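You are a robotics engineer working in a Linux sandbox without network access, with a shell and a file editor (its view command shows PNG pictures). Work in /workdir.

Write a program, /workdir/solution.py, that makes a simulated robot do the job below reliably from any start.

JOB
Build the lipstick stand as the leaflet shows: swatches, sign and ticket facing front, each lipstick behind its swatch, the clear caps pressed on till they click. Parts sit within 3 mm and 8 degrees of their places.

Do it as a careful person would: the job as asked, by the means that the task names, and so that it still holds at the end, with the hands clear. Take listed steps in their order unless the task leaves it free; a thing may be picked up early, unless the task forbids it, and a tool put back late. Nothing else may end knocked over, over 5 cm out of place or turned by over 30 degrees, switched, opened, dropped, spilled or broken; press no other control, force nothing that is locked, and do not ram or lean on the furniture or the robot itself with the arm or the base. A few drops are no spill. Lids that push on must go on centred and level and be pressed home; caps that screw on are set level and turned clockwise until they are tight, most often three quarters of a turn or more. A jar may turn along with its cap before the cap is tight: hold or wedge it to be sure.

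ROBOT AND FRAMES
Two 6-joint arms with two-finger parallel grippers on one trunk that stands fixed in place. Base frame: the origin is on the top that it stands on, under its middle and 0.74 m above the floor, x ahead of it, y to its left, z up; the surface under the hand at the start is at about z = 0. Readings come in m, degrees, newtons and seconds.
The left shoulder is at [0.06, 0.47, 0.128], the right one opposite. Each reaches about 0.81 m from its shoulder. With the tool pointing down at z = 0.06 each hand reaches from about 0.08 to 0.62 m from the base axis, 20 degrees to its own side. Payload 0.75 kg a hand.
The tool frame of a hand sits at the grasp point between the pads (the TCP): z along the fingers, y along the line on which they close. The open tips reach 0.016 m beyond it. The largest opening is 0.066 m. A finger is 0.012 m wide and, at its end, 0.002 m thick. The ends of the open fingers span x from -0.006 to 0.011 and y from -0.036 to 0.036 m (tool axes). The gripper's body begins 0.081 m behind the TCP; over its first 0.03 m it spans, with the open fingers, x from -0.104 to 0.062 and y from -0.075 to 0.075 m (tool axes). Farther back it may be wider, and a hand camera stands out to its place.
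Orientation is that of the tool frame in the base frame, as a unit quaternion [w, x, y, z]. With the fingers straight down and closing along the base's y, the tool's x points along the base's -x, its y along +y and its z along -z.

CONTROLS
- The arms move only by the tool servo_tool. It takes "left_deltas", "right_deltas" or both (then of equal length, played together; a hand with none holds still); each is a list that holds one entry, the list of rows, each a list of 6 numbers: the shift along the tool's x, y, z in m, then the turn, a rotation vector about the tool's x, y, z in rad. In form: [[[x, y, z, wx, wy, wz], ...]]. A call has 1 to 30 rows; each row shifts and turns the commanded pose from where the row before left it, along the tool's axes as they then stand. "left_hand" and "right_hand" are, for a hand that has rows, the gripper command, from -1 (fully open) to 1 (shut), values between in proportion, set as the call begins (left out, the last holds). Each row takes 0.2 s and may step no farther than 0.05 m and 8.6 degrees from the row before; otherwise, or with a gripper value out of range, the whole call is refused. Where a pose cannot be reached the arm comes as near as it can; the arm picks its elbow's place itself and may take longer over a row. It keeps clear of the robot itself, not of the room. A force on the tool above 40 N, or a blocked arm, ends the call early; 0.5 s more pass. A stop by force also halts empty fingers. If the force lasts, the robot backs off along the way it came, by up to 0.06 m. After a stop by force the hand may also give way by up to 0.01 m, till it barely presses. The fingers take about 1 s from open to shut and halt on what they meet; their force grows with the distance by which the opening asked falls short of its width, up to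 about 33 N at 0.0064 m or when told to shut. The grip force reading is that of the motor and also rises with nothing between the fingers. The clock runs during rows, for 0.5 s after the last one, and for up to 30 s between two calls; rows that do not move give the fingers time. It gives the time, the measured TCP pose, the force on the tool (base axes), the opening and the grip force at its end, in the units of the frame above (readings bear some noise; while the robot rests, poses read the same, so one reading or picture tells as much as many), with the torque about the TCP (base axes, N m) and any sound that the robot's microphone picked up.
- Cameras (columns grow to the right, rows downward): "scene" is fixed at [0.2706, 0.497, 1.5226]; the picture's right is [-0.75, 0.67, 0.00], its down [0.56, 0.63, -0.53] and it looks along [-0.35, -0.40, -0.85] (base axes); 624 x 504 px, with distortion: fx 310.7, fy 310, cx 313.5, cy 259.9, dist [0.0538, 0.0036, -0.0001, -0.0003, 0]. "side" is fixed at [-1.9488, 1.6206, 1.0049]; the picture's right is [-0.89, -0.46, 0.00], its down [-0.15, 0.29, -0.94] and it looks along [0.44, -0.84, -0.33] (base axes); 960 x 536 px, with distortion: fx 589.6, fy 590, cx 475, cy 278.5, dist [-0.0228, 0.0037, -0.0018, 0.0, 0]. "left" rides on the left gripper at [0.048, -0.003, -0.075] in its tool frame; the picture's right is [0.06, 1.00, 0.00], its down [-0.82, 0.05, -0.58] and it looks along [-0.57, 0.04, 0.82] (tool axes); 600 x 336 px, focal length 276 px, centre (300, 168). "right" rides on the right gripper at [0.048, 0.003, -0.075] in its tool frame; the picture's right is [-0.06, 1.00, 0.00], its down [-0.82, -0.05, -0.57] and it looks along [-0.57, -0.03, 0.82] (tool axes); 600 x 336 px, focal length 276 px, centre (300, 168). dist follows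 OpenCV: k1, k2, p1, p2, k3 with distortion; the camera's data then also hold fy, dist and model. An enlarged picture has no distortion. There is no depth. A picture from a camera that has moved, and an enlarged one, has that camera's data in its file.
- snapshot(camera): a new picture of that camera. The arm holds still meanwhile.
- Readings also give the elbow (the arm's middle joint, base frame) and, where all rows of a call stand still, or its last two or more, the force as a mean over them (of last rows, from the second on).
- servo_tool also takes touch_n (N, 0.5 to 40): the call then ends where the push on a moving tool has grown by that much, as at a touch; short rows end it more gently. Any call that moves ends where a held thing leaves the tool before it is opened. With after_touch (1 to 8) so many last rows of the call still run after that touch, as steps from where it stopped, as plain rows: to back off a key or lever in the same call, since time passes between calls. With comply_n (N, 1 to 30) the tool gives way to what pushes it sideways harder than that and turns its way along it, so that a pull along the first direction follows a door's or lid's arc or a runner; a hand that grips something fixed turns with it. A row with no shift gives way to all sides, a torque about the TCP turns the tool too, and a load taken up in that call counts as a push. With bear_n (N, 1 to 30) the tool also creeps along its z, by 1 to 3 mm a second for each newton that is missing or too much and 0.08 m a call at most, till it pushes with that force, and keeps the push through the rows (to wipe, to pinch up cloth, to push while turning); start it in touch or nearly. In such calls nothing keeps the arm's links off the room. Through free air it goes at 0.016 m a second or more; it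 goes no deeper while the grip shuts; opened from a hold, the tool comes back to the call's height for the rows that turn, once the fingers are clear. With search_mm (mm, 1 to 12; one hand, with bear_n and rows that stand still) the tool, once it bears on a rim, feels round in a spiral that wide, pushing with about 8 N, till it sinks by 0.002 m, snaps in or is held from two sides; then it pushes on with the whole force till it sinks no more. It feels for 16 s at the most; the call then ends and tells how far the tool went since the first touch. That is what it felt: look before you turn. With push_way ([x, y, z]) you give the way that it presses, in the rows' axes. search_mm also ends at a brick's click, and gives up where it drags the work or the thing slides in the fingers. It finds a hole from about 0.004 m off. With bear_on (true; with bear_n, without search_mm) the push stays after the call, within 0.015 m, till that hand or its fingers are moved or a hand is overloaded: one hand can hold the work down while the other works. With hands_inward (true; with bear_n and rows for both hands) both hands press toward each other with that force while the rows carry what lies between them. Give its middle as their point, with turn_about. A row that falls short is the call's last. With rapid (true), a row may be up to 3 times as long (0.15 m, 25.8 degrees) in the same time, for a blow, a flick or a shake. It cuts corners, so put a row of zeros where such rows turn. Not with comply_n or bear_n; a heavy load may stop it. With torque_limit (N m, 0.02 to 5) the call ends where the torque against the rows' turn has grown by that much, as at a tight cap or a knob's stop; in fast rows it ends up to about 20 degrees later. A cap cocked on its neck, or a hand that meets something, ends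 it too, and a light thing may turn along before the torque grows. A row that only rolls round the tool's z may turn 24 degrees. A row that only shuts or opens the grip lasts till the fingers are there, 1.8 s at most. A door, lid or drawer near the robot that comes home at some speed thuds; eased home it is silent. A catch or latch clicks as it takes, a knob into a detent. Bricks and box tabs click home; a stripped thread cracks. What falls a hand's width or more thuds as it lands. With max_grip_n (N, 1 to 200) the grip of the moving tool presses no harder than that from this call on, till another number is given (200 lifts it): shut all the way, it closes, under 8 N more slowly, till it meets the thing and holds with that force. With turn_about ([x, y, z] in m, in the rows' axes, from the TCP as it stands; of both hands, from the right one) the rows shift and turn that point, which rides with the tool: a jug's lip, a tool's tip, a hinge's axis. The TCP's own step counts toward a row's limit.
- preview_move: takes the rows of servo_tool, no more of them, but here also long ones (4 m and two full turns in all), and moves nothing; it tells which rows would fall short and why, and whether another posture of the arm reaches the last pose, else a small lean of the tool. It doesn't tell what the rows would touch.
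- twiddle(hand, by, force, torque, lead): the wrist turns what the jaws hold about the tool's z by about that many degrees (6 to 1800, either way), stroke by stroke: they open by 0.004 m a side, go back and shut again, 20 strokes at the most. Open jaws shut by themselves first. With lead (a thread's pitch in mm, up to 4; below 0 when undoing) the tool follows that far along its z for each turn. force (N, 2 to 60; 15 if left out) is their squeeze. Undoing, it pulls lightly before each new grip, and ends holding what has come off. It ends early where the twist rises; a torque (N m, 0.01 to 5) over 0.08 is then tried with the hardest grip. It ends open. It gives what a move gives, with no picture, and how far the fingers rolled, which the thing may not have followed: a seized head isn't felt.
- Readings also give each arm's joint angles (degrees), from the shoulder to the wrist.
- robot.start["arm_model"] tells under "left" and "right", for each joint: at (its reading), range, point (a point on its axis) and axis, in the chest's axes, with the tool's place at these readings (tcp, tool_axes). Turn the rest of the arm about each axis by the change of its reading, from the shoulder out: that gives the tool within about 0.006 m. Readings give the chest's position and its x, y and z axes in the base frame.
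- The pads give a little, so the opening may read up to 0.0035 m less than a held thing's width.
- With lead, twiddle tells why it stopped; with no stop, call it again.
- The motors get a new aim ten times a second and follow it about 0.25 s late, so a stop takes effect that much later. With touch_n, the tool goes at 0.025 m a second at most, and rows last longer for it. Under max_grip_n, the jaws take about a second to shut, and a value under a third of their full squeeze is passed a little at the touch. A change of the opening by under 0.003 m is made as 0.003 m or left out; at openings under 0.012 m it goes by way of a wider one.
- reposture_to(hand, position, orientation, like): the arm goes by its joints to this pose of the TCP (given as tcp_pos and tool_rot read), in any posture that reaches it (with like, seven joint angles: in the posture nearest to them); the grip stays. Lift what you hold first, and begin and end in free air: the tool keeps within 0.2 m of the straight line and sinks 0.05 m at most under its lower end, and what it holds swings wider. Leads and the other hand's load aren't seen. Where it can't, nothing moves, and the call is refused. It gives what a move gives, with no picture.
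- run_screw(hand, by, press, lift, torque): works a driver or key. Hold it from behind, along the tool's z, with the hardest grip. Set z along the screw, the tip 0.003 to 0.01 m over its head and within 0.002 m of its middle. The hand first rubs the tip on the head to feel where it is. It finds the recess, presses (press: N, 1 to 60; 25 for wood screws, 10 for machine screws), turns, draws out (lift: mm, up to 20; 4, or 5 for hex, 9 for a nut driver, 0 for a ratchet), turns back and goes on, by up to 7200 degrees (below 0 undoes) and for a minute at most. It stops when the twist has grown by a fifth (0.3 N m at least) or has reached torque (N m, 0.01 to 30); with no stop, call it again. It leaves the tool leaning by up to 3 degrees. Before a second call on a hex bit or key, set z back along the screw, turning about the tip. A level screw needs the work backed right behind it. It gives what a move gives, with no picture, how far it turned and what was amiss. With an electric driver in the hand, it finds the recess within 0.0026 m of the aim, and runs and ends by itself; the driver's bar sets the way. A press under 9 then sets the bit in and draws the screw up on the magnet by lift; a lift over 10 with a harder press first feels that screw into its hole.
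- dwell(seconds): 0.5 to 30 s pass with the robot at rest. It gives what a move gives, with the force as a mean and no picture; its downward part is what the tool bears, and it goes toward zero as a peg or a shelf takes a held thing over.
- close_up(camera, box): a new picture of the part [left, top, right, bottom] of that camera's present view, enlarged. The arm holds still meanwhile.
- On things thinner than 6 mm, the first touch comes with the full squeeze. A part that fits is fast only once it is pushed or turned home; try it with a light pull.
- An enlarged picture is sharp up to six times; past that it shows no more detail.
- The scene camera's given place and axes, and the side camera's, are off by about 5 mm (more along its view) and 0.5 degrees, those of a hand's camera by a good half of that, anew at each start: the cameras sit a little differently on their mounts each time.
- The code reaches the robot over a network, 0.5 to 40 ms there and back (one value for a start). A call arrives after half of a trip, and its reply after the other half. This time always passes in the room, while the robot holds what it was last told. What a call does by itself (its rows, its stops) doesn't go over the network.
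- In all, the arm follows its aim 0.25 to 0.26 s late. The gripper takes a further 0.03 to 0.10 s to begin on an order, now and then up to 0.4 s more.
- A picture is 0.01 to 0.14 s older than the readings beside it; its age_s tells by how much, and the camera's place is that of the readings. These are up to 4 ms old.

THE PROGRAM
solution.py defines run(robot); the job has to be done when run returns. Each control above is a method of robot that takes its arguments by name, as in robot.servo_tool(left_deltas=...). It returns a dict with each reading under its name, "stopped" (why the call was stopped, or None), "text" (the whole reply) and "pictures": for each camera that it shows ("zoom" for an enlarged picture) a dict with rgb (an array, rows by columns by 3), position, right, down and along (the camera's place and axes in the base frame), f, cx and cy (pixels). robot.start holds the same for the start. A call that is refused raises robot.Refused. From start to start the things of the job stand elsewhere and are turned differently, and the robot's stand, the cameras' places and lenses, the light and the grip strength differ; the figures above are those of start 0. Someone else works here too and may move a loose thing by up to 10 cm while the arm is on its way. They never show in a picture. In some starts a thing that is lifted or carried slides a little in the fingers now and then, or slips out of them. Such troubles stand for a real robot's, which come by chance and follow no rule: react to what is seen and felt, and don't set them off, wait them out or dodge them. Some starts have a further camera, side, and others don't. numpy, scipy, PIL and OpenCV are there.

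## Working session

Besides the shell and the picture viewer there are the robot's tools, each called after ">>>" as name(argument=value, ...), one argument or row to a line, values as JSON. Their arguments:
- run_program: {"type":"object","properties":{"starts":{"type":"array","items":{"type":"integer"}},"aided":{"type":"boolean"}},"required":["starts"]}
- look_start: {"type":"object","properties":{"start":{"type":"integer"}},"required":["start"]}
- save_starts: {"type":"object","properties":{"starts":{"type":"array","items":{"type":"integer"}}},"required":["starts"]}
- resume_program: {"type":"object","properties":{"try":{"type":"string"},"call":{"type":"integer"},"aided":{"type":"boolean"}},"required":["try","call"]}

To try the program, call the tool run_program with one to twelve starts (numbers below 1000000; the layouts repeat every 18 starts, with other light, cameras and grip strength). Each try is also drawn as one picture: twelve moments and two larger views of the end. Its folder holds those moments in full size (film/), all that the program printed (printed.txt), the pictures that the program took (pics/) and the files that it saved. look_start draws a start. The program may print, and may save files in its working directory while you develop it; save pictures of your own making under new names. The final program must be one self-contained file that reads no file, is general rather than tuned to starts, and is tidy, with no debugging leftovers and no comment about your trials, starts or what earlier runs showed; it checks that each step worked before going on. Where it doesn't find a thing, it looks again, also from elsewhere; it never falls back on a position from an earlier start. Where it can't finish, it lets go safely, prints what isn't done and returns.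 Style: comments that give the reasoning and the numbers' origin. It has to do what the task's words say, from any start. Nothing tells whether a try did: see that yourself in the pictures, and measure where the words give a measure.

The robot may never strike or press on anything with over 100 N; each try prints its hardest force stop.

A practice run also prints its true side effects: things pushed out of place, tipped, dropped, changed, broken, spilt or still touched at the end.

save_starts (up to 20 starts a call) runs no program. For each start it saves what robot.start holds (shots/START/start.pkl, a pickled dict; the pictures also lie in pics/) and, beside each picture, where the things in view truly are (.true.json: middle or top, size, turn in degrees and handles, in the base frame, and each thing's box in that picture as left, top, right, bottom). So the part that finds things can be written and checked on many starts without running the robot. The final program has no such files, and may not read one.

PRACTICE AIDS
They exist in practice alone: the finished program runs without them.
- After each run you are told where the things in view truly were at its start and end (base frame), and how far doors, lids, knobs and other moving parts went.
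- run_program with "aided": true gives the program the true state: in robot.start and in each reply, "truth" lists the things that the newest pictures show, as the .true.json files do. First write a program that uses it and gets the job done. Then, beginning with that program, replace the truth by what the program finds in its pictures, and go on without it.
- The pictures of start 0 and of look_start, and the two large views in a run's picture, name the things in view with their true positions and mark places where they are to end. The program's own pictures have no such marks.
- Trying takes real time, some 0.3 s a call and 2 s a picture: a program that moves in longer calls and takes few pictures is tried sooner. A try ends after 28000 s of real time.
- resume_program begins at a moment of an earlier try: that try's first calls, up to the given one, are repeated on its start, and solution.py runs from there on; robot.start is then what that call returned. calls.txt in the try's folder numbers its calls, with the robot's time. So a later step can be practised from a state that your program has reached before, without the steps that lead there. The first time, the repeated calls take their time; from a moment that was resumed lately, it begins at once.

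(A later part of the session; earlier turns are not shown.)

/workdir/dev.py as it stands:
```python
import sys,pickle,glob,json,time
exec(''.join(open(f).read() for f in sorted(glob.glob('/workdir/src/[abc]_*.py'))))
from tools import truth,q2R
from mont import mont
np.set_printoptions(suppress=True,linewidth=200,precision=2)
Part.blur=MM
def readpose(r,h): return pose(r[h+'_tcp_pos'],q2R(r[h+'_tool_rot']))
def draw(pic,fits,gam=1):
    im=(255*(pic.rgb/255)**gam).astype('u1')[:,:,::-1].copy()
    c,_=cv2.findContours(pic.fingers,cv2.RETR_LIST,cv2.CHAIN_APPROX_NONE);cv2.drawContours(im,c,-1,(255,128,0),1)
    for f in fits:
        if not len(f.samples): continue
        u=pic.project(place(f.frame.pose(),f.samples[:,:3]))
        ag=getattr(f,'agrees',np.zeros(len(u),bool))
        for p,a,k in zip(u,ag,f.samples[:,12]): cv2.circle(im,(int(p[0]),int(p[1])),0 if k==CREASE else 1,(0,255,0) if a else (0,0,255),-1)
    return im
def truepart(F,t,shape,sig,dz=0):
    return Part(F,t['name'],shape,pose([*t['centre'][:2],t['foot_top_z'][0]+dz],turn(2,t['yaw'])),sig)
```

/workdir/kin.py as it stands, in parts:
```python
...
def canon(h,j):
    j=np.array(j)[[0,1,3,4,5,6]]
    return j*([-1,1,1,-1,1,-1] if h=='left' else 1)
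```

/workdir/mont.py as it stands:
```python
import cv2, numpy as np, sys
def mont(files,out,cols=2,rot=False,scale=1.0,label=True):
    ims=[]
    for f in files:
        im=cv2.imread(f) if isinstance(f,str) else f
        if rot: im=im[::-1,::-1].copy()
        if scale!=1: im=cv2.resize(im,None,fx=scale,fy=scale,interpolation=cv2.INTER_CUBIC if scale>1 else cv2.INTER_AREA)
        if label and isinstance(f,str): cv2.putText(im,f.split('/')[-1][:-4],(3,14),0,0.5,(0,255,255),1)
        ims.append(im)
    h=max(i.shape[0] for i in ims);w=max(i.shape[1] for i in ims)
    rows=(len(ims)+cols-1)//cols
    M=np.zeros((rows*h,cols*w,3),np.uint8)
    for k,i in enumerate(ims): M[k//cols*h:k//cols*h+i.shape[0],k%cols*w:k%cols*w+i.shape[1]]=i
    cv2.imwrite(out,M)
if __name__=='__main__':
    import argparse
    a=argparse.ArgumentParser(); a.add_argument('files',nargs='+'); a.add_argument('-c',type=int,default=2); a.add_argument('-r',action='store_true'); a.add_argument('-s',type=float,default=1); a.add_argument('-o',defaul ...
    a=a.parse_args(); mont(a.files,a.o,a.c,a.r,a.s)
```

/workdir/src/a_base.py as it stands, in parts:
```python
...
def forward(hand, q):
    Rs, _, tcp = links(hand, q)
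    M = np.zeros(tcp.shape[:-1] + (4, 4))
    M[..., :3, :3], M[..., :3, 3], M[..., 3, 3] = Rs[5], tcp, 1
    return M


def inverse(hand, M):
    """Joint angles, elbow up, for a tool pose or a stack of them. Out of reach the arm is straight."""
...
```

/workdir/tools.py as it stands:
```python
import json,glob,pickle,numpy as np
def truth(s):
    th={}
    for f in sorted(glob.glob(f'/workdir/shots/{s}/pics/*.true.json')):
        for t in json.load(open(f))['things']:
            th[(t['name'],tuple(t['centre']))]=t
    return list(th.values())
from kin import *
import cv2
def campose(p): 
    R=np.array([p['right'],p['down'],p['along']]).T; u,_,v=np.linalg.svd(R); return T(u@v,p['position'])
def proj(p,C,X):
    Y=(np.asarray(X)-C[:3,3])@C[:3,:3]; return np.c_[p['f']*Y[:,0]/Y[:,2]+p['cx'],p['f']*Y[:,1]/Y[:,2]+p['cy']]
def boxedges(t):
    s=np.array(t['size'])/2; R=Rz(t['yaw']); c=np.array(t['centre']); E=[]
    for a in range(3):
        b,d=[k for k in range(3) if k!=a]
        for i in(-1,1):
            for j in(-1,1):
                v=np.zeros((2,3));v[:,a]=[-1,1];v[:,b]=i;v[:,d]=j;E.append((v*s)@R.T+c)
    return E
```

```bash
cd /workdir
cat t1.py; cat > an8.py <<'E'
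from dev import *
for s in (0,1):
  L=[e for e in pickle.load(open(f'runs/005_start{s}/log.pkl','rb')) if e['kind']=='move']
  prev=None;n=0
  for e in L:
    h=e['h'];q=inverse(h,readpose(e['r'],h));qc=inverse(h,e['cmd'][h])
    if prev is not None and prev[0]==h and norm(e['cmd'][h][:3,3]-prev[3][:3,3])<.012 and h=='left':
        n+=1
        if n<48: print(h,(e['cmd'][h][:3,3]-prev[3][:3,3])*1000,'dqc',qc-prev[2],'dq',q-prev[1],'lag',qc-q,e['r'][h+'_contact_force'])
    prev=(h,q,qc,e['cmd'][h])
  print()
E
python an8.py | cut -c1-230
```

```text
def run(robot):
    g=Rig(robot); rng=np.random.default_rng(1)
    print(robot.preview_move(left_deltas=[[[0,0,0.5,0,0,0]]])['text'])
    pl=[t for t in robot.start['truth'] if 'plinth' in t['name']][0]
    c=np.array(pl['centre'])
    park={'left':T(DOWN,[.3,.35,.28]),'right':T(DOWN,[.33,-.33,.28])}
    for h in SH: g.goto(h,park[h],**{h+'_hand':-1})
    for h in SH:
        n=0
        while n<22:
            sg=1 if h=='left' else -1
            M=aim(h,c+[0,0,.011],rng.uniform(.27,.40),rng.uniform(-95,25)*sg,rng.uniform(-30,20),rng.uniform(-15,15),up=rng.uniform(6,14))
            if not okq(h,M) or M[2,3]<.19 or M[0,3]<.14: continue
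            g.goto(h,M,still=2); g.snap(h); n+=1
            if n in (5,):
                for d in ([.001,0,0],)*6+([-.001,0,0],)*8+([0,.001,0],)*6+([0,-.001,0],)*8+([0,0,.001],)*6+([0,0,-.001],)*8:
                    g.goto(h,T(p=np.array(d)*1.5)@g.cmd[h])
                g.snap(h)
                g.r=robot.dwell(seconds=3); g.rec('dwell',h=h)
        g.goto(h,park[h])
    g.dump()
left [1.5 0.  0. ] dqc [ 0.2   0.09 -0.13 -0.02  0.04  0.19] dq [ 0.01  0.1  -0.14 -0.    0.04  0.01] lag [ 0.29  0.6  -0.51 -0.22  0.14  0.32] [-3.2, 10.0, -5.4]
left [1.5 0.  0. ] dqc [ 0.2   0.1  -0.14 -0.02  0.04  0.19] dq [0. 0. 0. 0. 0. 0.] lag [ 0.49  0.69 -0.65 -0.24  0.18  0.51] [-3.1, 9.1, -5.9]
left [1.5 0.  0. ] dqc [ 0.2   0.1  -0.14 -0.02  0.04  0.19] dq [ 0.25  0.13 -0.25 -0.03  0.12  0.24] lag [ 0.44  0.66 -0.54 -0.24  0.11  0.46] [-3.0, 8.1, -5.5]
left [1.5 0.  0. ] dqc [ 0.2   0.1  -0.14 -0.02  0.05  0.19] dq [ 0.16  0.14 -0.16 -0.02  0.02  0.16] lag [ 0.47  0.62 -0.52 -0.24  0.14  0.49] [-2.9, 9.9, -5.7]
left [1.5 0.  0. ] dqc [ 0.2   0.1  -0.14 -0.02  0.05  0.19] dq [ 0.23  0.06 -0.15  0.08  0.06  0.25] lag [ 0.43  0.65 -0.52 -0.35  0.12  0.44] [-3.3, 10.4, -5.5]
left [1.5 0.  0. ] dqc [ 0.19  0.1  -0.15 -0.02  0.05  0.19] dq [ 0.11  0.21 -0.34 -0.01  0.13  0.1 ] lag [ 0.52  0.55 -0.33 -0.36  0.04  0.52] [-2.8, 10.1, -6.5]
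left [-1.5  0.   0. ] dqc [-0.19 -0.1   0.15  0.02 -0.05 -0.19] dq [0. 0. 0. 0. 0. 0.] lag [ 0.32  0.45 -0.18 -0.33 -0.01  0.33] [-0.1, 0.8, 0.3]
left [-1.5  0.   0. ] dqc [-0.2  -0.1   0.14  0.02 -0.05 -0.19] dq [0. 0. 0. 0. 0. 0.] lag [ 0.13  0.35 -0.04 -0.31 -0.06  0.14] [1.7, -2.2, 3.4]
left [-1.5  0.   0. ] dqc [-0.2  -0.1   0.14  0.02 -0.05 -0.19] dq [-0.24 -0.03  0.06  0.03 -0.03 -0.23] lag [ 0.17  0.28  0.04 -0.31 -0.07  0.19] [1.9, -3.8, 4.4]
left [-1.5  0.   0. ] dqc [-0.2  -0.1   0.14  0.02 -0.04 -0.19] dq [-0.03  0.02  0.08 -0.08  0.04 -0.05] lag [ 0.01  0.16  0.1  -0.21 -0.15  0.04] [1.7, -5.0, 4.3]
left [-1.5  0.   0. ] dqc [-0.2  -0.1   0.14  0.02 -0.04 -0.19] dq [-0.24  0.01  0.32  0.09 -0.11 -0.34] lag [ 0.05  0.05 -0.08 -0.27 -0.09  0.19] [2.5, -7.7, 4.3]
left [-1.5  0.   0. ] dqc [-0.2  -0.09  0.13  0.02 -0.04 -0.19] dq [-0.19 -0.08  0.23 -0.1  -0.13 -0.09] lag [ 0.04  0.04 -0.17 -0.15 -0.01  0.08] [2.4, -7.3, 4.6]
left [-1.5  0.   0. ] dqc [-0.2  -0.09  0.13  0.02 -0.04 -0.19] dq [-0.26  0.06  0.14  0.06 -0.09 -0.25] lag [ 0.1  -0.12 -0.17 -0.18  0.04  0.14] [2.8, -9.3, 5.0]
left [-1.5  0.   0. ] dqc [-0.2  -0.09  0.13  0.02 -0.04 -0.19] dq [-0.17  0.01  0.03  0.02 -0.04 -0.17] lag [ 0.08 -0.21 -0.08 -0.17  0.04  0.11] [1.7, -4.3, 3.4]
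left [0.  1.5 0. ] dqc [ 0.05 -0.33  0.47 -0.01 -0.14  0.06] dq [-0.01 -0.07  0.47  0.05 -0.18 -0.  ] lag [ 0.14 -0.47 -0.08 -0.23  0.08  0.17] [3.4, -11.0, 5.1]
left [0.  1.5 0. ] dqc [ 0.06 -0.33  0.46 -0.01 -0.14  0.06] dq [-0.04 -0.07  0.2   0.05  0.1  -0.03] lag [ 0.24 -0.73  0.19 -0.29 -0.15  0.26] [3.6, -12.1, 5.1]
left [0.  1.5 0. ] dqc [ 0.06 -0.32  0.46 -0.01 -0.13  0.06] dq [ 0.   -0.28  0.52  0.   -0.24  0.  ] lag [ 0.3  -0.77  0.12 -0.29 -0.05  0.31] [3.2, -11.4, 4.8]
left [0.  1.5 0. ] dqc [ 0.06 -0.32  0.45 -0.01 -0.13  0.06] dq [ 0.01 -0.2   0.23  0.02  0.08  0.01] lag [ 0.34 -0.9   0.35 -0.32 -0.26  0.36] [3.0, -11.3, 5.4]
left [0.  1.5 0. ] dqc [ 0.06 -0.32  0.45 -0.01 -0.13  0.06] dq [-0.02 -0.53  0.58 -0.02 -0.17 -0.02] lag [ 0.42 -0.69  0.22 -0.31 -0.22  0.44] [3.1, -12.7, 5.2]
left [0.  1.5 0. ] dqc [ 0.06 -0.32  0.45 -0.01 -0.13  0.06] dq [ 0.07 -0.15  0.22 -0.01 -0.06  0.07] lag [ 0.41 -0.85  0.45 -0.31 -0.29  0.43] [2.7, -11.8, 5.8]
left [ 0.  -1.5  0. ] dqc [-0.06  0.32 -0.45  0.01  0.13 -0.06] dq [ 0.   -0.    0.03  0.   -0.02  0.  ] lag [ 0.35 -0.53 -0.03 -0.3  -0.14  0.37] [2.0, -6.2, 1.9]
left [ 0.  -1.5  0. ] dqc [-0.06  0.32 -0.45  0.01  0.13 -0.06] dq [0. 0. 0. 0. 0. 0.] lag [ 0.3  -0.21 -0.48 -0.29 -0.01  0.31] [-0.6, 0.8, -2.5]
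left [ 0.  -1.5  0. ] dqc [-0.06  0.32 -0.45  0.01  0.13 -0.06] dq [ 0.06 -0.05 -0.2  -0.08 -0.09  0.05] lag [ 0.17  0.16 -0.73 -0.21  0.21  0.2 ] [-1.8, 5.1, -5.4]
left [ 0.  -1.5  0. ] dqc [-0.06  0.32 -0.46  0.01  0.13 -0.06] dq [-0.02 -0.01 -0.37  0.05  0.02 -0.02] lag [ 0.14  0.49 -0.82 -0.25  0.33  0.16] [-0.8, 7.2, -5.0]
left [ 0.  -1.5  0. ] dqc [-0.06  0.33 -0.46  0.01  0.14 -0.06] dq [-0.07  0.13 -0.63 -0.03  0.28 -0.19] lag [ 0.16  0.69 -0.66 -0.21  0.19  0.3 ] [-1.3, 8.5, -6.3]
left [ 0.  -1.5  0. ] dqc [-0.05  0.33 -0.47  0.01  0.14 -0.06] dq [-0.02  0.11 -0.08 -0.01 -0.03  0.1 ] lag [ 0.12  0.91 -1.05 -0.2   0.36  0.15] [-2.8, 9.5, -5.9]
left [ 0.  -1.5  0. ] dqc [-0.05  0.33 -0.47  0.01  0.14 -0.06] dq [-0.01  0.46 -0.71  0.01  0.25 -0.12] lag [ 0.07  0.78 -0.81 -0.2   0.25  0.22] [-3.1, 9.6, -5.7]
left [ 0.  -1.5  0. ] dqc [-0.05  0.33 -0.48  0.01  0.14 -0.05] dq [-0.1   0.22 -0.35  0.01  0.13  0.01] lag [ 0.12  0.89 -0.94 -0.2   0.27  0.15] [-2.2, 9.4, -5.7]
left [0.  0.  1.5] dqc [ 0.    0.08 -0.4  -0.    0.33 -0.  ] dq [ 0.01  0.07 -0.28 -0.    0.21  0.01] lag [ 0.11  0.9  -1.06 -0.2   0.39  0.14] [-1.5, 10.1, -5.5]
left [0.  0.  1.5] dqc [ 0.    0.08 -0.41 -0.    0.33 -0.  ] dq [-0.05  0.31 -0.82  0.01  0.51 -0.05] lag [ 0.16  0.66 -0.65 -0.21  0.21  0.19] [-3.0, 8.9, -5.5]
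left [0.  0.  1.5] dqc [ 0.    0.08 -0.41 -0.    0.33 -0.  ] dq [-0.02 -0.01 -0.22  0.    0.23 -0.02] lag [ 0.18  0.76 -0.85 -0.21  0.31  0.2 ] [-2.4, 8.5, -6.4]
left [0.  0.  1.5] dqc [ 0.    0.08 -0.42 -0.    0.33 -0.  ] dq [-0.01  0.21 -0.71  0.    0.5  -0.02] lag [ 0.19  0.64 -0.56 -0.21  0.14  0.21] [-2.0, 9.2, -6.8]
left [0.  0.  1.5] dqc [ 0.    0.09 -0.42 -0.    0.33 -0.  ] dq [ 0.   -0.03 -0.17 -0.    0.2  -0.  ] lag [ 0.19  0.76 -0.81 -0.21  0.27  0.21] [-2.8, 9.8, -7.0]
left [0.  0.  1.5] dqc [ 0.    0.09 -0.43 -0.    0.34 -0.  ] dq [ 0.02  0.08 -0.43 -0.    0.35  0.01] lag [ 0.17  0.77 -0.81 -0.21  0.26  0.19] [-2.6, 9.2, -6.6]
left [ 0.   0.  -1.5] dqc [ 0.   -0.09  0.43  0.   -0.34  0.  ] dq [ 0.01  0.02  0.02 -0.   -0.03  0.01] lag [ 0.16  0.66 -0.4  -0.21 -0.04  0.19] [-0.6, 5.2, -1.5]
left [ 0.   0.  -1.5] dqc [ 0.   -0.09  0.42  0.   -0.33  0.  ] dq [ 0.01 -0.02  0.05 -0.05 -0.25  0.  ] lag [ 0.15  0.6  -0.03 -0.16 -0.12  0.19] [-0.6, 0.3, 2.1]
left [ 0.   0.  -1.5] dqc [ 0.   -0.08  0.42  0.   -0.33  0.  ] dq [-0.04 -0.06  0.12  0.07 -0.3  -0.03] lag [ 0.19  0.58  0.27 -0.23 -0.16  0.22] [0.5, -1.6, 4.1]
left [ 0.   0.  -1.5] dqc [ 0.   -0.08  0.41  0.   -0.33  0.  ] dq [ 0.03  0.08  0.21 -0.09 -0.15  0.02] lag [ 0.16  0.42  0.48 -0.14 -0.34  0.2 ] [0.4, -1.9, 3.9]
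left [ 0.   0.  -1.5] dqc [ 0.   -0.08  0.41  0.   -0.33  0.  ] dq [-0.05 -0.05  0.66  0.17 -0.41 -0.02] lag [ 0.22  0.38  0.23 -0.3  -0.26  0.23] [0.6, -4.2, 5.0]
left [ 0.   0.  -1.5] dqc [ 0.   -0.08  0.4   0.   -0.33  0.  ] dq [ 0.02  0.1  -0.02  0.01 -0.07 -0.1 ] lag [ 0.2   0.21  0.66 -0.31 -0.51  0.33] [1.2, -3.5, 3.6]
left [ 0.   0.  -1.5] dqc [ 0.   -0.07  0.4   0.   -0.33  0.  ] dq [-0.   -0.01  0.55  0.02 -0.43  0.  ] lag [ 0.2   0.14  0.51 -0.33 -0.41  0.33] [1.1, -4.2, 4.2]
left [ 0.   0.  -1.5] dqc [ 0.   -0.07  0.4   0.   -0.32  0.  ] dq [ 0.04 -0.06  0.74 -0.09 -0.55  0.03] lag [ 0.16  0.13  0.17 -0.24 -0.19  0.3 ] [2.7, -6.6, 4.3]
left [ 1.55 -2.81 -6.89] dqc [ 11.58   2.58  -1.91 -21.55   2.28 -27.19] dq [ 11.42   1.25  -1.74 -21.47   2.16 -26.58] lag [ 0.47  1.01 -0.11 -0.43  0.04  0.3 ] [-0.4, -0.6, 2.7]

left [1.5 0.  0. ] dqc [ 0.18  0.13 -0.2   0.    0.05  0.19] dq [ 0.3   0.39 -0.63  0.01  0.19  0.25] lag [ 0.44 -0.33 -0.13 -0.58 -0.09  0.4 ] [-4.2, 11.0, -6.6]
left [1.5 0.  0. ] dqc [ 0.18  0.13 -0.2   0.    0.05  0.19] dq [ 0.19 -0.03  0.04 -0.   -0.04  0.19] lag [ 0.43 -0.17 -0.37 -0.58 -0.    0.4 ] [-3.0, 7.9, -2.9]
left [1.5 0.  0. ] dqc [ 0.18  0.13 -0.21  0.    0.05  0.19] dq [ 0.21  0.22 -0.15  0.05  0.05  0.22] lag [ 0.39 -0.26 -0.43 -0.63 -0.    0.37] [-2.5, 6.9, -3.4]
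left [1.5 0.  0. ] dqc [ 0.18  0.13 -0.21  0.    0.05  0.19] dq [ 0.06  0.14 -0.27 -0.    0.12  0.17] lag [ 0.51 -0.26 -0.37 -0.63 -0.07  0.38] [-3.7, 10.5, -5.1]
left [1.5 0.  0. ] dqc [ 0.18  0.14 -0.21 -0.    0.05  0.19] dq [ 0.19  0.14 -0.36 -0.04  0.03  0.2 ] lag [ 0.5  -0.26 -0.22 -0.58 -0.05  0.37] [-3.7, 8.7, -5.1]
left [1.5 0.  0. ] dqc [ 0.18  0.14 -0.22 -0.    0.05  0.19] dq [ 0.14  0.1  -0.22  0.    0.09  0.16] lag [ 0.53 -0.23 -0.22 -0.59 -0.09  0.39] [-4.1, 11.3, -6.1]
left [-1.5  0.   0. ] dqc [-0.18 -0.14  0.22  0.   -0.05 -0.19] dq [0. 0. 0. 0. 0. 0.] lag [ 0.35 -0.36 -0.01 -0.59 -0.14  0.21] [0.7, 0.7, 0.0]
left [-1.5  0.   0. ] dqc [-0.18 -0.14  0.21  0.   -0.05 -0.19] dq [-0.   -0.06  0.09 -0.   -0.03 -0.01] lag [ 0.18 -0.44  0.11 -0.59 -0.16  0.03] [-1.8, 3.5, -4.0]
left [-1.5  0.   0. ] dqc [-0.18 -0.13  0.21 -0.   -0.05 -0.19] dq [-0.1   0.03  0.13  0.05  0.02 -0.19] lag [ 0.1  -0.61  0.19 -0.64 -0.23  0.04] [2.9, -5.7, 3.8]
left [-1.5  0.   0. ] dqc [-0.18 -0.13  0.21 -0.   -0.05 -0.19] dq [-0.21  0.11 -0.13 -0.06  0.14 -0.12] lag [ 0.13 -0.85  0.52 -0.58 -0.41 -0.03] [0.4, -2.8, 1.9]
left [-1.5  0.   0. ] dqc [-0.18 -0.13  0.2  -0.   -0.05 -0.19] dq [-0.23 -0.25  0.92  0.03 -0.47 -0.31] lag [ 0.19 -0.74 -0.19 -0.6   0.01  0.1 ] [3.3, -9.4, 5.5]
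left [-1.5  0.   0. ] dqc [-0.18 -0.13  0.2  -0.   -0.05 -0.19] dq [-0.2   0.08  0.    0.05  0.1  -0.11] lag [ 0.21 -0.95  0.01 -0.65 -0.13  0.03] [3.1, -9.0, 4.3]
left [-1.5  0.   0. ] dqc [-0.18 -0.13  0.2  -0.   -0.04 -0.19] dq [-0.2   0.05  0.18  0.04 -0.04 -0.21] lag [ 0.23 -1.13  0.03 -0.69 -0.14  0.05] [3.7, -10.1, 4.0]
left [-1.5  0.   0. ] dqc [-0.18 -0.13  0.2  -0.   -0.04 -0.19] dq [ 0.   -0.01  0.03 -0.   -0.02 -0.  ] lag [ 0.05 -1.25  0.2  -0.69 -0.16 -0.13] [3.4, -10.2, 4.9]
left [0.  1.5 0. ] dqc [ 0.06 -0.36  0.55 -0.01 -0.2   0.03] dq [-0.01 -0.25  0.97 -0.09 -0.36 -0.03] lag [ 0.13 -1.36 -0.22 -0.61 -0.   -0.07] [4.6, -13.6, 6.3]
left [0.  1.5 0. ] dqc [ 0.06 -0.36  0.55 -0.01 -0.2   0.03] dq [ 0.   -0.07  0.07 -0.   -0.    0.  ] lag [ 0.19 -1.64  0.26 -0.61 -0.2  -0.04] [5.4, -14.1, 4.9]
left [0.  1.5 0. ] dqc [ 0.06 -0.35  0.54 -0.01 -0.2   0.03] dq [-0.   -0.58  0.96  0.09 -0.33 -0.04] lag [ 0.26 -1.42 -0.16 -0.71 -0.07  0.04] [3.8, -12.5, 4.9]
left [0.  1.5 0. ] dqc [ 0.06 -0.35  0.53 -0.01 -0.19  0.04] dq [-0.04 -0.14  0.17 -0.   -0.02 -0.04] lag [ 0.36 -1.62  0.2  -0.71 -0.24  0.12] [4.5, -13.1, 5.0]
left [0.  1.5 0. ] dqc [ 0.06 -0.35  0.53 -0.01 -0.19  0.04] dq [ 0.04 -0.41  0.45 -0.   -0.05  0.03] lag [ 0.39 -1.56  0.28 -0.72 -0.38  0.12] [3.6, -12.9, 5.5]
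left [0.  1.5 0. ] dqc [ 0.06 -0.34  0.52 -0.01 -0.19  0.04] dq [-0.01 -0.24  0.44 -0.01 -0.2  -0.05] lag [ 0.46 -1.67  0.36 -0.72 -0.36  0.21] [4.4, -13.6, 4.7]
left [ 0.  -1.5  0. ] dqc [-0.06  0.34 -0.52  0.01  0.19 -0.04] dq [ 0.   -0.02  0.04 -0.   -0.01  0.  ] lag [ 0.4  -1.31 -0.19 -0.71 -0.17  0.17] [2.6, -8.6, 1.8]
left [ 0.  -1.5  0. ] dqc [-0.06  0.35 -0.53  0.01  0.19 -0.04] dq [ 0.02  0.01 -0.24  0.02 -0.02  0.04] lag [ 0.32 -0.96 -0.48 -0.72  0.05  0.1 ] [-0.4, 4.3, -5.0]
left [ 0.  -1.5  0. ] dqc [-0.06  0.35 -0.53  0.01  0.19 -0.04] dq [ 0.01  0.1  -0.68 -0.08  0.27  0.06] lag [ 0.25 -0.71 -0.33 -0.64 -0.03  0.  ] [-2.5, 7.6, -5.4]
left [ 0.  -1.5  0. ] dqc [-0.06  0.35 -0.54  0.01  0.2  -0.03] dq [-0.02 -0.08 -0.17  0.02 -0.01  0.  ] lag [ 0.2  -0.28 -0.7  -0.65  0.17 -0.03] [-2.6, 8.0, -5.4]
left [ 0.  -1.5  0. ] dqc [-0.06  0.36 -0.55  0.01  0.2  -0.03] dq [-0.01  0.21 -0.62 -0.08  0.11 -0.14] lag [ 0.15 -0.13 -0.63 -0.56  0.26  0.08] [-3.5, 9.5, -4.6]
left [ 0.  -1.5  0. ] dqc [-0.06  0.36 -0.55  0.01  0.2  -0.03] dq [-0.14  0.33 -0.73  0.01  0.41 -0.08] lag [ 0.22 -0.1  -0.45 -0.57  0.05  0.12] [-2.8, 11.0, -5.7]
left [ 0.  -1.5  0. ] dqc [-0.06  0.36 -0.56  0.01  0.21 -0.03] dq [-0.    0.33 -0.53  0.01  0.2   0.03] lag [ 0.16 -0.07 -0.49 -0.57  0.06  0.06] [-3.9, 10.7, -6.2]
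left [ 0.  -1.5  0. ] dqc [-0.06  0.37 -0.57  0.01  0.21 -0.03] dq [ 0.03  0.33 -0.55  0.01  0.21  0.06] lag [ 0.08 -0.03 -0.51 -0.57  0.05 -0.03] [-3.0, 10.9, -6.5]
left [0.  0.  1.5] dqc [ 0.    0.09 -0.43  0.01  0.34  0.05] dq [-0.04  0.04 -0.31  0.11  0.32  0.03] lag [ 0.12  0.02 -0.64 -0.67  0.07 -0.01] [-3.7, 10.7, -6.9]
left [0.  0.  1.5] dqc [ 0.    0.09 -0.44  0.01  0.34  0.05] dq [-0.04 -0.02 -0.11  0.    0.13 -0.02] lag [ 0.16  0.13 -0.96 -0.66  0.28  0.06] [-3.7, 11.4, -6.2]
left [0.  0.  1.5] dqc [ 0.    0.09 -0.44  0.01  0.34  0.05] dq [-0.03  0.42 -0.93  0.02  0.51  0.06] lag [ 0.19 -0.2  -0.48 -0.67  0.11  0.06] [-3.7, 10.7, -5.9]
left [0.  0.  1.5] dqc [ 0.    0.1  -0.45  0.01  0.35  0.05] dq [ 0.03  0.1  -0.64 -0.08  0.49 -0.07] lag [ 0.16 -0.2  -0.28 -0.57 -0.03  0.19] [-3.5, 11.6, -6.3]
left [0.  0.  1.5] dqc [ 0.    0.1  -0.45  0.01  0.35  0.05] dq [-0.02  0.11 -0.37  0.07  0.16  0.03] lag [ 0.18 -0.22 -0.37 -0.62  0.17  0.21] [-3.6, 11.1, -6.3]
left [0.  0.  1.5] dqc [ 0.    0.1  -0.46  0.01  0.35  0.06] dq [-0.01  0.27 -0.73  0.07  0.62  0.01] lag [ 0.19 -0.38 -0.1  -0.68 -0.1   0.26] [-3.1, 11.3, -6.7]
left [ 0.   0.  -1.5] dqc [ 0.   -0.1   0.46 -0.01 -0.35 -0.06] dq [ 0.   -0.03  0.04 -0.   -0.02  0.  ] lag [ 0.18 -0.46  0.32 -0.7  -0.44  0.2 ] [1.2, -0.2, 1.5]
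left [ 0.   0.  -1.5] dqc [ 0.   -0.1   0.45 -0.01 -0.35 -0.05] dq [ 0.01  0.03 -0.05  0.    0.02  0.01] lag [ 0.18 -0.59  0.83 -0.71 -0.81  0.14] [-0.7, 0.6, 1.1]
left [ 0.   0.  -1.5] dqc [ 0.   -0.1   0.45 -0.01 -0.35 -0.05] dq [ 0.02 -0.07  0.56 -0.13 -0.56 -0.01] lag [ 0.16 -0.62  0.72 -0.59 -0.6   0.09] [1.8, -5.5, 4.1]
left [ 0.   0.  -1.5] dqc [ 0.   -0.09  0.44 -0.01 -0.34 -0.05] dq [-0.01 -0.06  0.55  0.04 -0.33  0.01] lag [ 0.17 -0.66  0.61 -0.64 -0.61  0.03] [1.8, -6.5, 4.3]
left [ 0.   0.  -1.5] dqc [ 0.   -0.09  0.44 -0.01 -0.34 -0.05] dq [-0.01  0.12  0.19  0.04 -0.15 -0.03] lag [ 0.17 -0.87  0.85 -0.69 -0.8   0.01] [1.9, -6.3, 4.9]
left [ 0.   0.  -1.5] dqc [ 0.   -0.09  0.43 -0.01 -0.34 -0.05] dq [-0.01 -0.06  0.45  0.04 -0.49  0.02] lag [ 0.18 -0.9   0.84 -0.73 -0.65 -0.06] [2.1, -6.7, 3.9]
left [ 0.   0.  -1.5] dqc [ 0.   -0.09  0.43 -0.01 -0.34 -0.05] dq [-0.03  0.04  0.5  -0.03 -0.28 -0.1 ] lag [ 0.21 -1.03  0.77 -0.72 -0.71 -0.01] [3.5, -8.2, 4.8]
left [ 0.   0.  -1.5] dqc [ 0.   -0.08  0.42 -0.01 -0.34 -0.05] dq [ 0.01 -0.1   0.74 -0.02 -0.64 -0.02] lag [ 0.2  -1.01  0.44 -0.71 -0.4  -0.04] [3.8, -9.1, 5.0]
left [ 1.55 -2.81 -6.89] dqc [ 10.04   2.4   -2.13 -21.23   2.31 -29.44] dq [ 10.05   0.92  -2.09 -21.18   2.28 -28.88] lag [ 0.34 -0.13  0.43 -0.91 -0.55  0.24] [-0.1, 0.9, 1.6]
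```

```bash
cd /workdir && cat > an8.py <<'E'
from dev import *
from kin import canon
for s in (0,):
  L=[e for e in pickle.load(open(f'runs/005_start{s}/log.pkl','rb')) if e['kind']=='move']
  prev=None;n=0
  for e in L:
    h=e['h'];M=readpose(e['r'],h);q=inverse(h,M);qc=inverse(h,e['cmd'][h]);j=canon(h,e['r'][h+'_joint angles'])
    if prev is not None and prev[0]==h and norm(e['cmd'][h][:3,3]-prev[3][:3,3])<.012 and h=='left':
        n+=1
        if n<41: print((e['cmd'][h][:3,3]-prev[3][:3,3])*1000,'dp',(M[:3,3]-prev[5][:3,3])*1000,'dj',j-prev[4],'j-q',j-q,'fk-p',(forward(h,j)[:3,3]-M[:3,3])*1000)
    prev=(h,q,qc,e['cmd'][h],j,M)
print(e['r']['text'])
print(e['r'])
E
python an8.py | cut -c1-1830
```

```text
[1.5 0.  0. ] dp [ 0.2 -0.4  0. ] dj [ 0.   0.2 -0.2  0.   0.1  0. ] j-q [ 0.04  0.11 -0.12  0.03  0.11 -0.02] fk-p [ 0.48 -0.08 -0.21]
[1.5 0.  0. ] dp [0. 0. 0.] dj [0.  0.  0.  0.  0.  0.1] j-q [ 0.04  0.11 -0.12  0.03  0.11  0.08] fk-p [ 0.48 -0.08 -0.21]
[1.5 0.  0. ] dp [1.9 0.  0.3] dj [ 0.2  0.1 -0.2  0.   0.   0.2] j-q [-0.01  0.08 -0.07  0.06 -0.01  0.03] fk-p [ 0.26 -0.35 -0.18]
[1.5 0.  0. ] dp [ 1.3 -0.3 -0.2] dj [ 0.1  0.2 -0.3  0.   0.1  0.1] j-q [-0.07  0.14 -0.22  0.08  0.07 -0.02] fk-p [-0.05 -0.67  0.1 ]
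[1.5 0.  0. ] dp [2.1 0.3 0.3] dj [ 0.3  0.  -0.1  0.   0.1  0.3] j-q [-0.    0.08 -0.17 -0.    0.1   0.03] fk-p [ 0.06 -0.22  0.31]
[1.5 0.  0. ] dp [ 1.  -0.6  0.2] dj [ 0.1  0.2 -0.3  0.   0.1  0.1] j-q [-0.01  0.07 -0.13  0.01  0.07  0.02] fk-p [ 0.05 -0.22  0.18]
[-1.5  0.   0. ] dp [0. 0. 0.] dj [0. 0. 0. 0. 0. 0.] j-q [-0.01  0.07 -0.13  0.01  0.07  0.02] fk-p [ 0.05 -0.22  0.18]
[-1.5  0.   0. ] dp [0. 0. 0.] dj [0. 0. 0. 0. 0. 0.] j-q [-0.01  0.07 -0.13  0.01  0.07  0.02] fk-p [ 0.05 -0.22  0.18]
[-1.5  0.   0. ] dp [-1.7 -0.4 -0.1] dj [-0.2  0.   0.   0.   0.  -0.2] j-q [ 0.03  0.1  -0.19 -0.02  0.11  0.06] fk-p [ 0.25 -0.25  0.28]
[-1.5  0.   0. ] dp [-0.6  0.1 -0.6] dj [-0.1  0.   0.1  0.  -0.1 -0.1] j-q [-0.04  0.08 -0.17  0.06 -0.03  0.  ] fk-p [ 0.14 -0.68  0.36]
[-1.5  0.   0. ] dp [-1.6 -0.1 -1.8] dj [-0.2  0.   0.4  0.   0.  -0.2] j-q [ 0.    0.06 -0.08 -0.02  0.08  0.14] fk-p [-0.02 -0.11 -0.06]
[-1.5  0.   0. ] dp [-1.8 -0.2 -0.6] dj [-0.2  0.   0.1  0.  -0.1 -0.2] j-q [-0.01  0.14 -0.21  0.07  0.1   0.03] fk-p [ 0.32 -0.43  0.03]
[-1.5  0.   0. ] dp [-1.7 -0.6 -1.2] dj [-0.3  0.   0.2  0.  -0.1 -0.3] j-q [-0.05  0.08 -0.15  0.02  0.09 -0.02] fk-p [-0.27 -0.33  0.17]
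[-1.5  0.   0. ] dp [-1.2 -0.4 -0.2] dj [-0.1  0.   0.   0.   0.  -0.1] j-q [ 0.02  0.08 -0.18 -0.    0.13  0.04] fk-p [ 0.18 -0.13  0.37]
[0.  1.5 0. ] dp [-0.1  0.7 -2. ] dj [ 0.   0.1  0.3  0.  -0.1 -0.1] j-q [ 0.03  0.25 -0.36 -0.05  0.21 -0.05] fk-p [ 0.25 -0.71 -0.03]
[0.  1.5 0. ] dp [-0.4  0.9 -0.6] dj [ 0.  -0.2  0.4  0.  -0.1  0. ] j-q [ 0.07  0.12 -0.15 -0.1   0.01 -0.02] fk-p [ 0.36 -0.54 -0.05]
[0.  1.5 0. ] dp [-0.3  1.1 -0.6] dj [ 0.  -0.3  0.5  0.  -0.2  0. ] j-q [ 0.07  0.1  -0.18 -0.1   0.05 -0.02] fk-p [ 0.32 -0.43  0.18]
[0.  1.5 0. ] dp [-0.2  1.3  0.2] dj [ 0.  -0.3  0.4  0.  -0.1  0. ] j-q [ 0.06 -0.   -0.01 -0.12 -0.13 -0.03] fk-p [ 0.16 -0.42  0.12]
[0.  1.5 0. ] dp [-0.8  2.   0.9] dj [ 0.  -0.4  0.5  0.   0.   0.1] j-q [ 0.08  0.12 -0.09 -0.1   0.04  0.09] fk-p [ 0.37 -0.29 -0.47]
[0.  1.5 0. ] dp [0.3 0.8 0. ] dj [ 0.  -0.2  0.3  0.  -0.1  0. ] j-q [ 0.01  0.08 -0.01 -0.09  0.    0.02] fk-p [-0.16 -0.24 -0.56]
[ 0.  -1.5  0. ] dp [ 0.   0.  -0.1] dj [ 0.   0.   0.   0.  -0.1  0. ] j-q [ 0.01  0.08 -0.03 -0.09 -0.08  0.02] fk-p [-0.07 -0.58 -0.42]
[ 0.  -1.5  0. ] dp [0. 0. 0.] dj [0. 0. 0. 0. 0. 0.] j-q [ 0.01  0.08 -0.03 -0.09 -0.08  0.02] fk-p [-0.07 -0.58 -0.42]
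[ 0.  -1.5  0. ] dp [ 0.4 -0.6  1.5] dj [ 0.   0.  -0.3  0.   0.   0. ] j-q [-0.05  0.13 -0.13 -0.02  0.01 -0.03] fk-p [-0.27 -0.69 -0.26]
[ 0.  -1.5  0. ] dp [ 0.2 -0.8  2.1] dj [ 0.   0.  -0.4  0.   0.1  0. ] j-q [-0.03  0.14 -0.16 -0.06  0.1  -0.01] fk-p [-0.3  -0.49 -0.18]
[ 0.  -1.5  0. ] dp [-0.4 -1.   2.4] dj [ 0.   0.  -0.5  0.   0.1 -0.1] j-q [ 0.04  0.01 -0.04 -0.03 -0.08  0.08] fk-p [ 0.32 -0.31  0.16]
[ 0.  -1.5  0. ] dp [ 0.  -0.6 -0.4] dj [-0.1  0.2 -0.2  0.   0.   0. ] j-q [-0.04  0.1  -0.16 -0.03 -0.05 -0.02] fk-p [-0.16 -0.86  0.13]
[ 0.  -1.5  0. ] dp [ 0.5 -1.9  0.3] dj [ 0.   0.4 -0.6  0.   0.3  0. ] j-q [-0.03  0.04 -0.05 -0.04  0.    0.11] fk-p [-0.29 -0.3  -0.05]
[ 0.  -1.5  0. ] dp [-0.5 -1.1  0.2] dj [-0.1  0.3 -0.4  0.   0.1 -0.1] j-q [-0.03  0.12 -0.1  -0.04 -0.03 -0.01] fk-p [-0.19 -0.71 -0.39]
[0.  0.  1.5] dp [ 0.1 -0.1  0.9] dj [ 0.   0.1 -0.3  0.   0.3  0. ] j-q [-0.04  0.15 -0.12 -0.04  0.06 -0.01] fk-p [-0.31 -0.52 -0.53]
[0.  0.  1.5] dp [-0.1 -1.   1.9] dj [ 0.   0.3 -0.9  0.   0.5 -0.1] j-q [ 0.01  0.13 -0.2  -0.05  0.06 -0.06] fk-p [ 0.08 -0.59  0.02]
[0.  0.  1.5] dp [-0.2  0.3  1.2] dj [ 0.   0.  -0.1  0.1  0.2  0. ] j-q [ 0.03  0.15 -0.08  0.05  0.03 -0.04] fk-p [ 0.5  -0.35 -0.72]
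[0.  0.  1.5] dp [ 0.  -0.4  2.1] dj [ 0.   0.1 -0.7  0.   0.4  0. ] j-q [ 0.04  0.04 -0.07  0.05 -0.07 -0.03] fk-p [ 0.61 -0.38  0.1 ]
[0.  0.  1.5] dp [-0.1  0.4  1.1] dj [ 0.   0.  -0.3  0.   0.3  0. ] j-q [ 0.04  0.08 -0.2   0.05  0.02 -0.03] fk-p [ 0.62 -0.42  0.53]
[0.  0.  1.5] dp [0.1 0.1 1.6] dj [ 0.   0.1 -0.3  0.   0.3  0. ] j-q [ 0.02  0.1  -0.08  0.05 -0.02 -0.04] fk-p [ 0.49 -0.4  -0.33]
[ 0.   0.  -1.5] dp [ 0.1 -0.1 -0.2] dj [0. 0. 0. 0. 0. 0.] j-q [ 0.01  0.08 -0.09  0.06  0.01 -0.05] fk-p [ 0.39 -0.3  -0.13]
[ 0.   0.  -1.5] dp [ 0.1 -0.7  0. ] dj [ 0.   0.   0.   0.  -0.2  0. ] j-q [ 0.    0.1  -0.15  0.1   0.06 -0.05] fk-p [ 0.47 -0.27 -0.04]
[ 0.   0.  -1.5] dp [ 0.1 -0.6  0. ] dj [ 0.   0.   0.   0.  -0.2  0. ] j-q [ 0.04  0.17 -0.26  0.03  0.16 -0.03] fk-p [ 0.55 -0.34  0.06]
[ 0.   0.  -1.5] dp [ 0.  -0.3 -1.7] dj [ 0.   0.   0.3 -0.1 -0.3  0. ] j-q [ 0.01  0.09 -0.17  0.02  0.01 -0.04] fk-p [ 0.31 -0.5   0.24]
[ 0.   0.  -1.5] dp [ 0.1  0.2 -3.1] dj [ 0.   0.   0.7  0.  -0.4  0. ] j-q [ 0.07  0.13 -0.12 -0.14  0.02 -0.02] fk-p [ 0.17 -0.53 -0.37]
[ 0.   0.  -1.5] dp [ 0.3 -0.5 -0.6] dj [ 0.   0.   0.1  0.  -0.2  0. ] j-q [ 0.05  0.04 -0.   -0.15 -0.1   0.07] fk-p [-0.01 -0.48 -0.23]
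clock: 177.4
left_tcp_pos: [0.299, 0.3515, 0.2809]
left_tool_rot: [-0.001, 0.0, 1.0, -0.001]
left_contact_force: [5.1, -3.2, 3.7]
left_wrist_torque: [0.0, -0.19, 0.01]
left_width: 0.066
left_grip_force: 0.1
left_joint angles: [26.2, -16.7, 0.0, 97.5, 0.2, 99.3, 26.3]
left_elbow: [0.034, 0.4831, 0.4333]
right_tcp_pos: [0.3315, -0.328, 0.275]
right_tool_rot: [-0.005, 0.0, 1.0, 0.002]
right_contact_force: [-1.7, -0.4, -3.5]
right_wrist_torque: [0.14, -0.15, -0.01]
right_width: 0.066
right_grip_force: 0.1
right_joint angles: [27.3, -9.2, 0.0, 91.4, 0.5, 98.3, 27.3]
right_elbow: [0.0698, -0.4651, 0.4342]
right joints allow a turn about the tool's z of: [140.0, -200.0]
chest position: [0.0002, -0.0, 0.1278]
chest axes: [[1.0, 0.0, 0.0], [0.0, 1.0, 0.0], [0.0, 0.0, 1.0]]
{'stopped': None, 'text': "clock: 177.4\nleft_tcp_pos: [0.299, 0.3515, 0.2809]\nleft_tool_rot: [-0.001, 0.0, 1.0, -0.001]\nleft_contact_force: [5.1, -3.2, 3.7]\nleft_wrist_torque: [0.0, -0.19, 0.01]\nleft_width: 0.066\nleft_grip_force: 0.1\nleft_joint angles: [26.2, -16.7, 0.0, 97.5, 0.2, 99.3, 26.3]\nleft_elbow: [0.034, 0.4831, 0.4333]\nright_tcp_pos: [0.3315, -0.328, 0.275]\nright_tool_rot: [-0.005, 0.0, 1.0, 0.002]\nright_contact_force: [-1.7, -0.4, -3.5]\nright_wrist_torque: [0.14, -0.15, -0.01]\nright_width: 0.066\nright_grip_force: 0.1\nright_joint angles: [27.3, -9.2, 0.0, 91.4, 0.5, 98.3, 27.3]\nright_elbow: [0.0698, -0.4651, 0.4342]\nright joints allow a turn about the tool's z of: [140.0, -200.0]\nchest position: [0.0002, -0.0, 0.1278]\nchest axes: [[1.0, 0.0, 0.0], [0.0, 1.0, 0.0], [0.0, 0.0, 1.0]]", 'clock': 177.4, 'left_tcp_pos': [0.299, 0.3515, 0.2809], 'left_tool_rot': [-0.001, 0.0, 1.0, -0.001], 'left_contact_force': [5.1, -3.2, 3.7], 'left_wrist_torque': [0.0, -0.19, 0.01], 'left_width': 0.066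, 'left_grip_force': 0.1, 'left_joint angles': [26.2, -16.7, 0.0, 97.5, 0.2, 99.3, 26.3], 'left_elbow': [0.034, 0.4831, 0.4333], 'right_tcp_pos': [0.3315, -0.328, 0.275], 'right_tool_rot': [-0.005, 0.0, 1.0, 0.002], 'right_contact_force': [-1.7, -0.4, -3.5], 'right_wrist_torque': [0.14, -0.15, -0.01], 'right_width': 0.066, 'right_grip_force': 0.1, 'right_joint angles': [27.3, -9.2, 0.0, 91.4, 0.5, 98.3, 27.3], 'right_elbow': [0.0698, -0.4651, 0.4342], "right joints allow a turn about the tool's z of": [140.0, -200.0], 'chest position': [0.0002, -0.0, 0.1278], 'chest axes': [[1.0, 0.0, 0.0], [0.0, 1.0, 0.0], [0.0, 0.0, 1.0]], 'truth': [{'name': 'lipstick stand plinth', 'centre': [0.27, 0.021, 0.011], 'size': [0.22, 0.17, 0.022], 'yaw': -85.0, 'tilt': 0, 'foot_top_z': [0.0, 0.022]}, {'name': 'ste
```

```bash
cd /workdir && python - <<'E'
from dev import *
for s in range(18):
    T=truth(s);g=lambda n:[t for t in T if n in t['name']]
    st=pickle.load(open(f'shots/{s}/start.pkl','rb'))
    l=g('leaflet');d=g('dark')
    print(s,l and (l[0]['centre'],l[0]['size'],l[0]['yaw']),d and (d[0]['centre'][:2],d[0]['yaw']),st['left_tcp_pos'],st['right_tcp_pos'],sorted(set(t['name'] for t in T if not any(k in t['name'] for k in('lipstick','bar','cup','panel','sign','ticket')))))
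p=st['pictures']['left'];print({k:v for k,v in p.items() if k!='rgb'})
mont([f'shots/{s}/pics/000_left.png' for s in range(18)],'tmp/m.png',4,True,.75)
E
```

```text
0 ([0.551, -0.194, 0.133], [0.42, 0.193, 0.265], -92.0) ([0.406, -0.226], -92.0) [0.2882, -0.006, 0.2143] [0.3136, -0.2765, 0.3074] []
1 [] ([0.423, -0.308], -89.0) [0.3963, 0.4706, 0.2699] [0.3522, -0.4551, 0.2755] []
2 [] ([0.416, -0.285], -101.0) [0.3952, 0.4712, 0.2031] [0.2817, -0.3657, 0.3384] []
3 [] ([0.42, -0.267], -104.0) [0.3516, 0.0252, 0.2173] [0.3192, -0.3313, 0.2979] []
4 [] ([0.448, -0.235], -95.0) [0.2884, 0.0129, 0.2148] [0.3059, -0.2858, 0.2648] []
5 [] ([0.449, -0.271], -89.0) [0.2877, -0.0011, 0.2143] [0.2928, -0.4374, 0.2384] []
6 [] ([0.433, -0.32], -93.0) [0.2891, -0.0119, 0.1992] [0.2661, -0.3233, 0.3415] []
7 [] ([0.417, -0.279], -97.0) [0.3952, 0.4694, 0.2324] [0.2887, -0.3519, 0.2381] ['sponge applicator']
8 [] ([0.409, -0.234], -97.0) [0.2875, 0.0045, 0.2143] [0.2921, -0.2994, 0.3005] []
9 [] ([0.42, -0.344], -89.0) [0.3964, 0.4697, 0.2786] [0.2918, -0.4364, 0.2832] []
10 [] ([0.43, -0.325], -80.0) [0.2888, -0.0054, 0.2176] [0.3106, -0.4304, 0.347] []
11 [] ([0.429, -0.364], -94.0) [0.3959, 0.4696, 0.2525] [0.2779, -0.4323, 0.2576] ['eye brush']
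12 ([0.595, -0.346, 0.133], [0.42, 0.193, 0.265], -94.0) ([0.441, -0.311], -87.0) [0.2881, -0.0055, 0.2142] [0.3154, -0.4121, 0.3253] []
13 [] ([0.437, -0.214], -87.0) [0.288, 0.0146, 0.2142] [0.2977, -0.3699, 0.2568] []
14 [] ([0.428, -0.205], -91.0) [0.3478, 0.0527, 0.2145] [0.3325, -0.2524, 0.2374] []
15 [] ([0.457, -0.296], -89.0) [0.396, 0.4708, 0.2713] [0.4003, -0.4001, 0.2774] ['sponge applicator']
16 [] ([0.435, -0.322], -85.0) [0.2886, -0.0074, 0.2139] [0.3954, -0.4706, 0.2098] []
17 [] ([0.43, -0.343], -96.0) [0.3952, 0.4708, 0.2027] [0.2843, -0.37, 0.3054] []
{'position': array([0.35, 0.47, 0.28]), 'right': array([-0.06,  1.  , -0.  ]), 'down': array([0.82, 0.05, 0.56]), 'along': array([ 0.56,  0.03, -0.83]), 'f': 275.5, 'cx': 300.0, 'cy': 168.0, 'age_s': 0.022}
```

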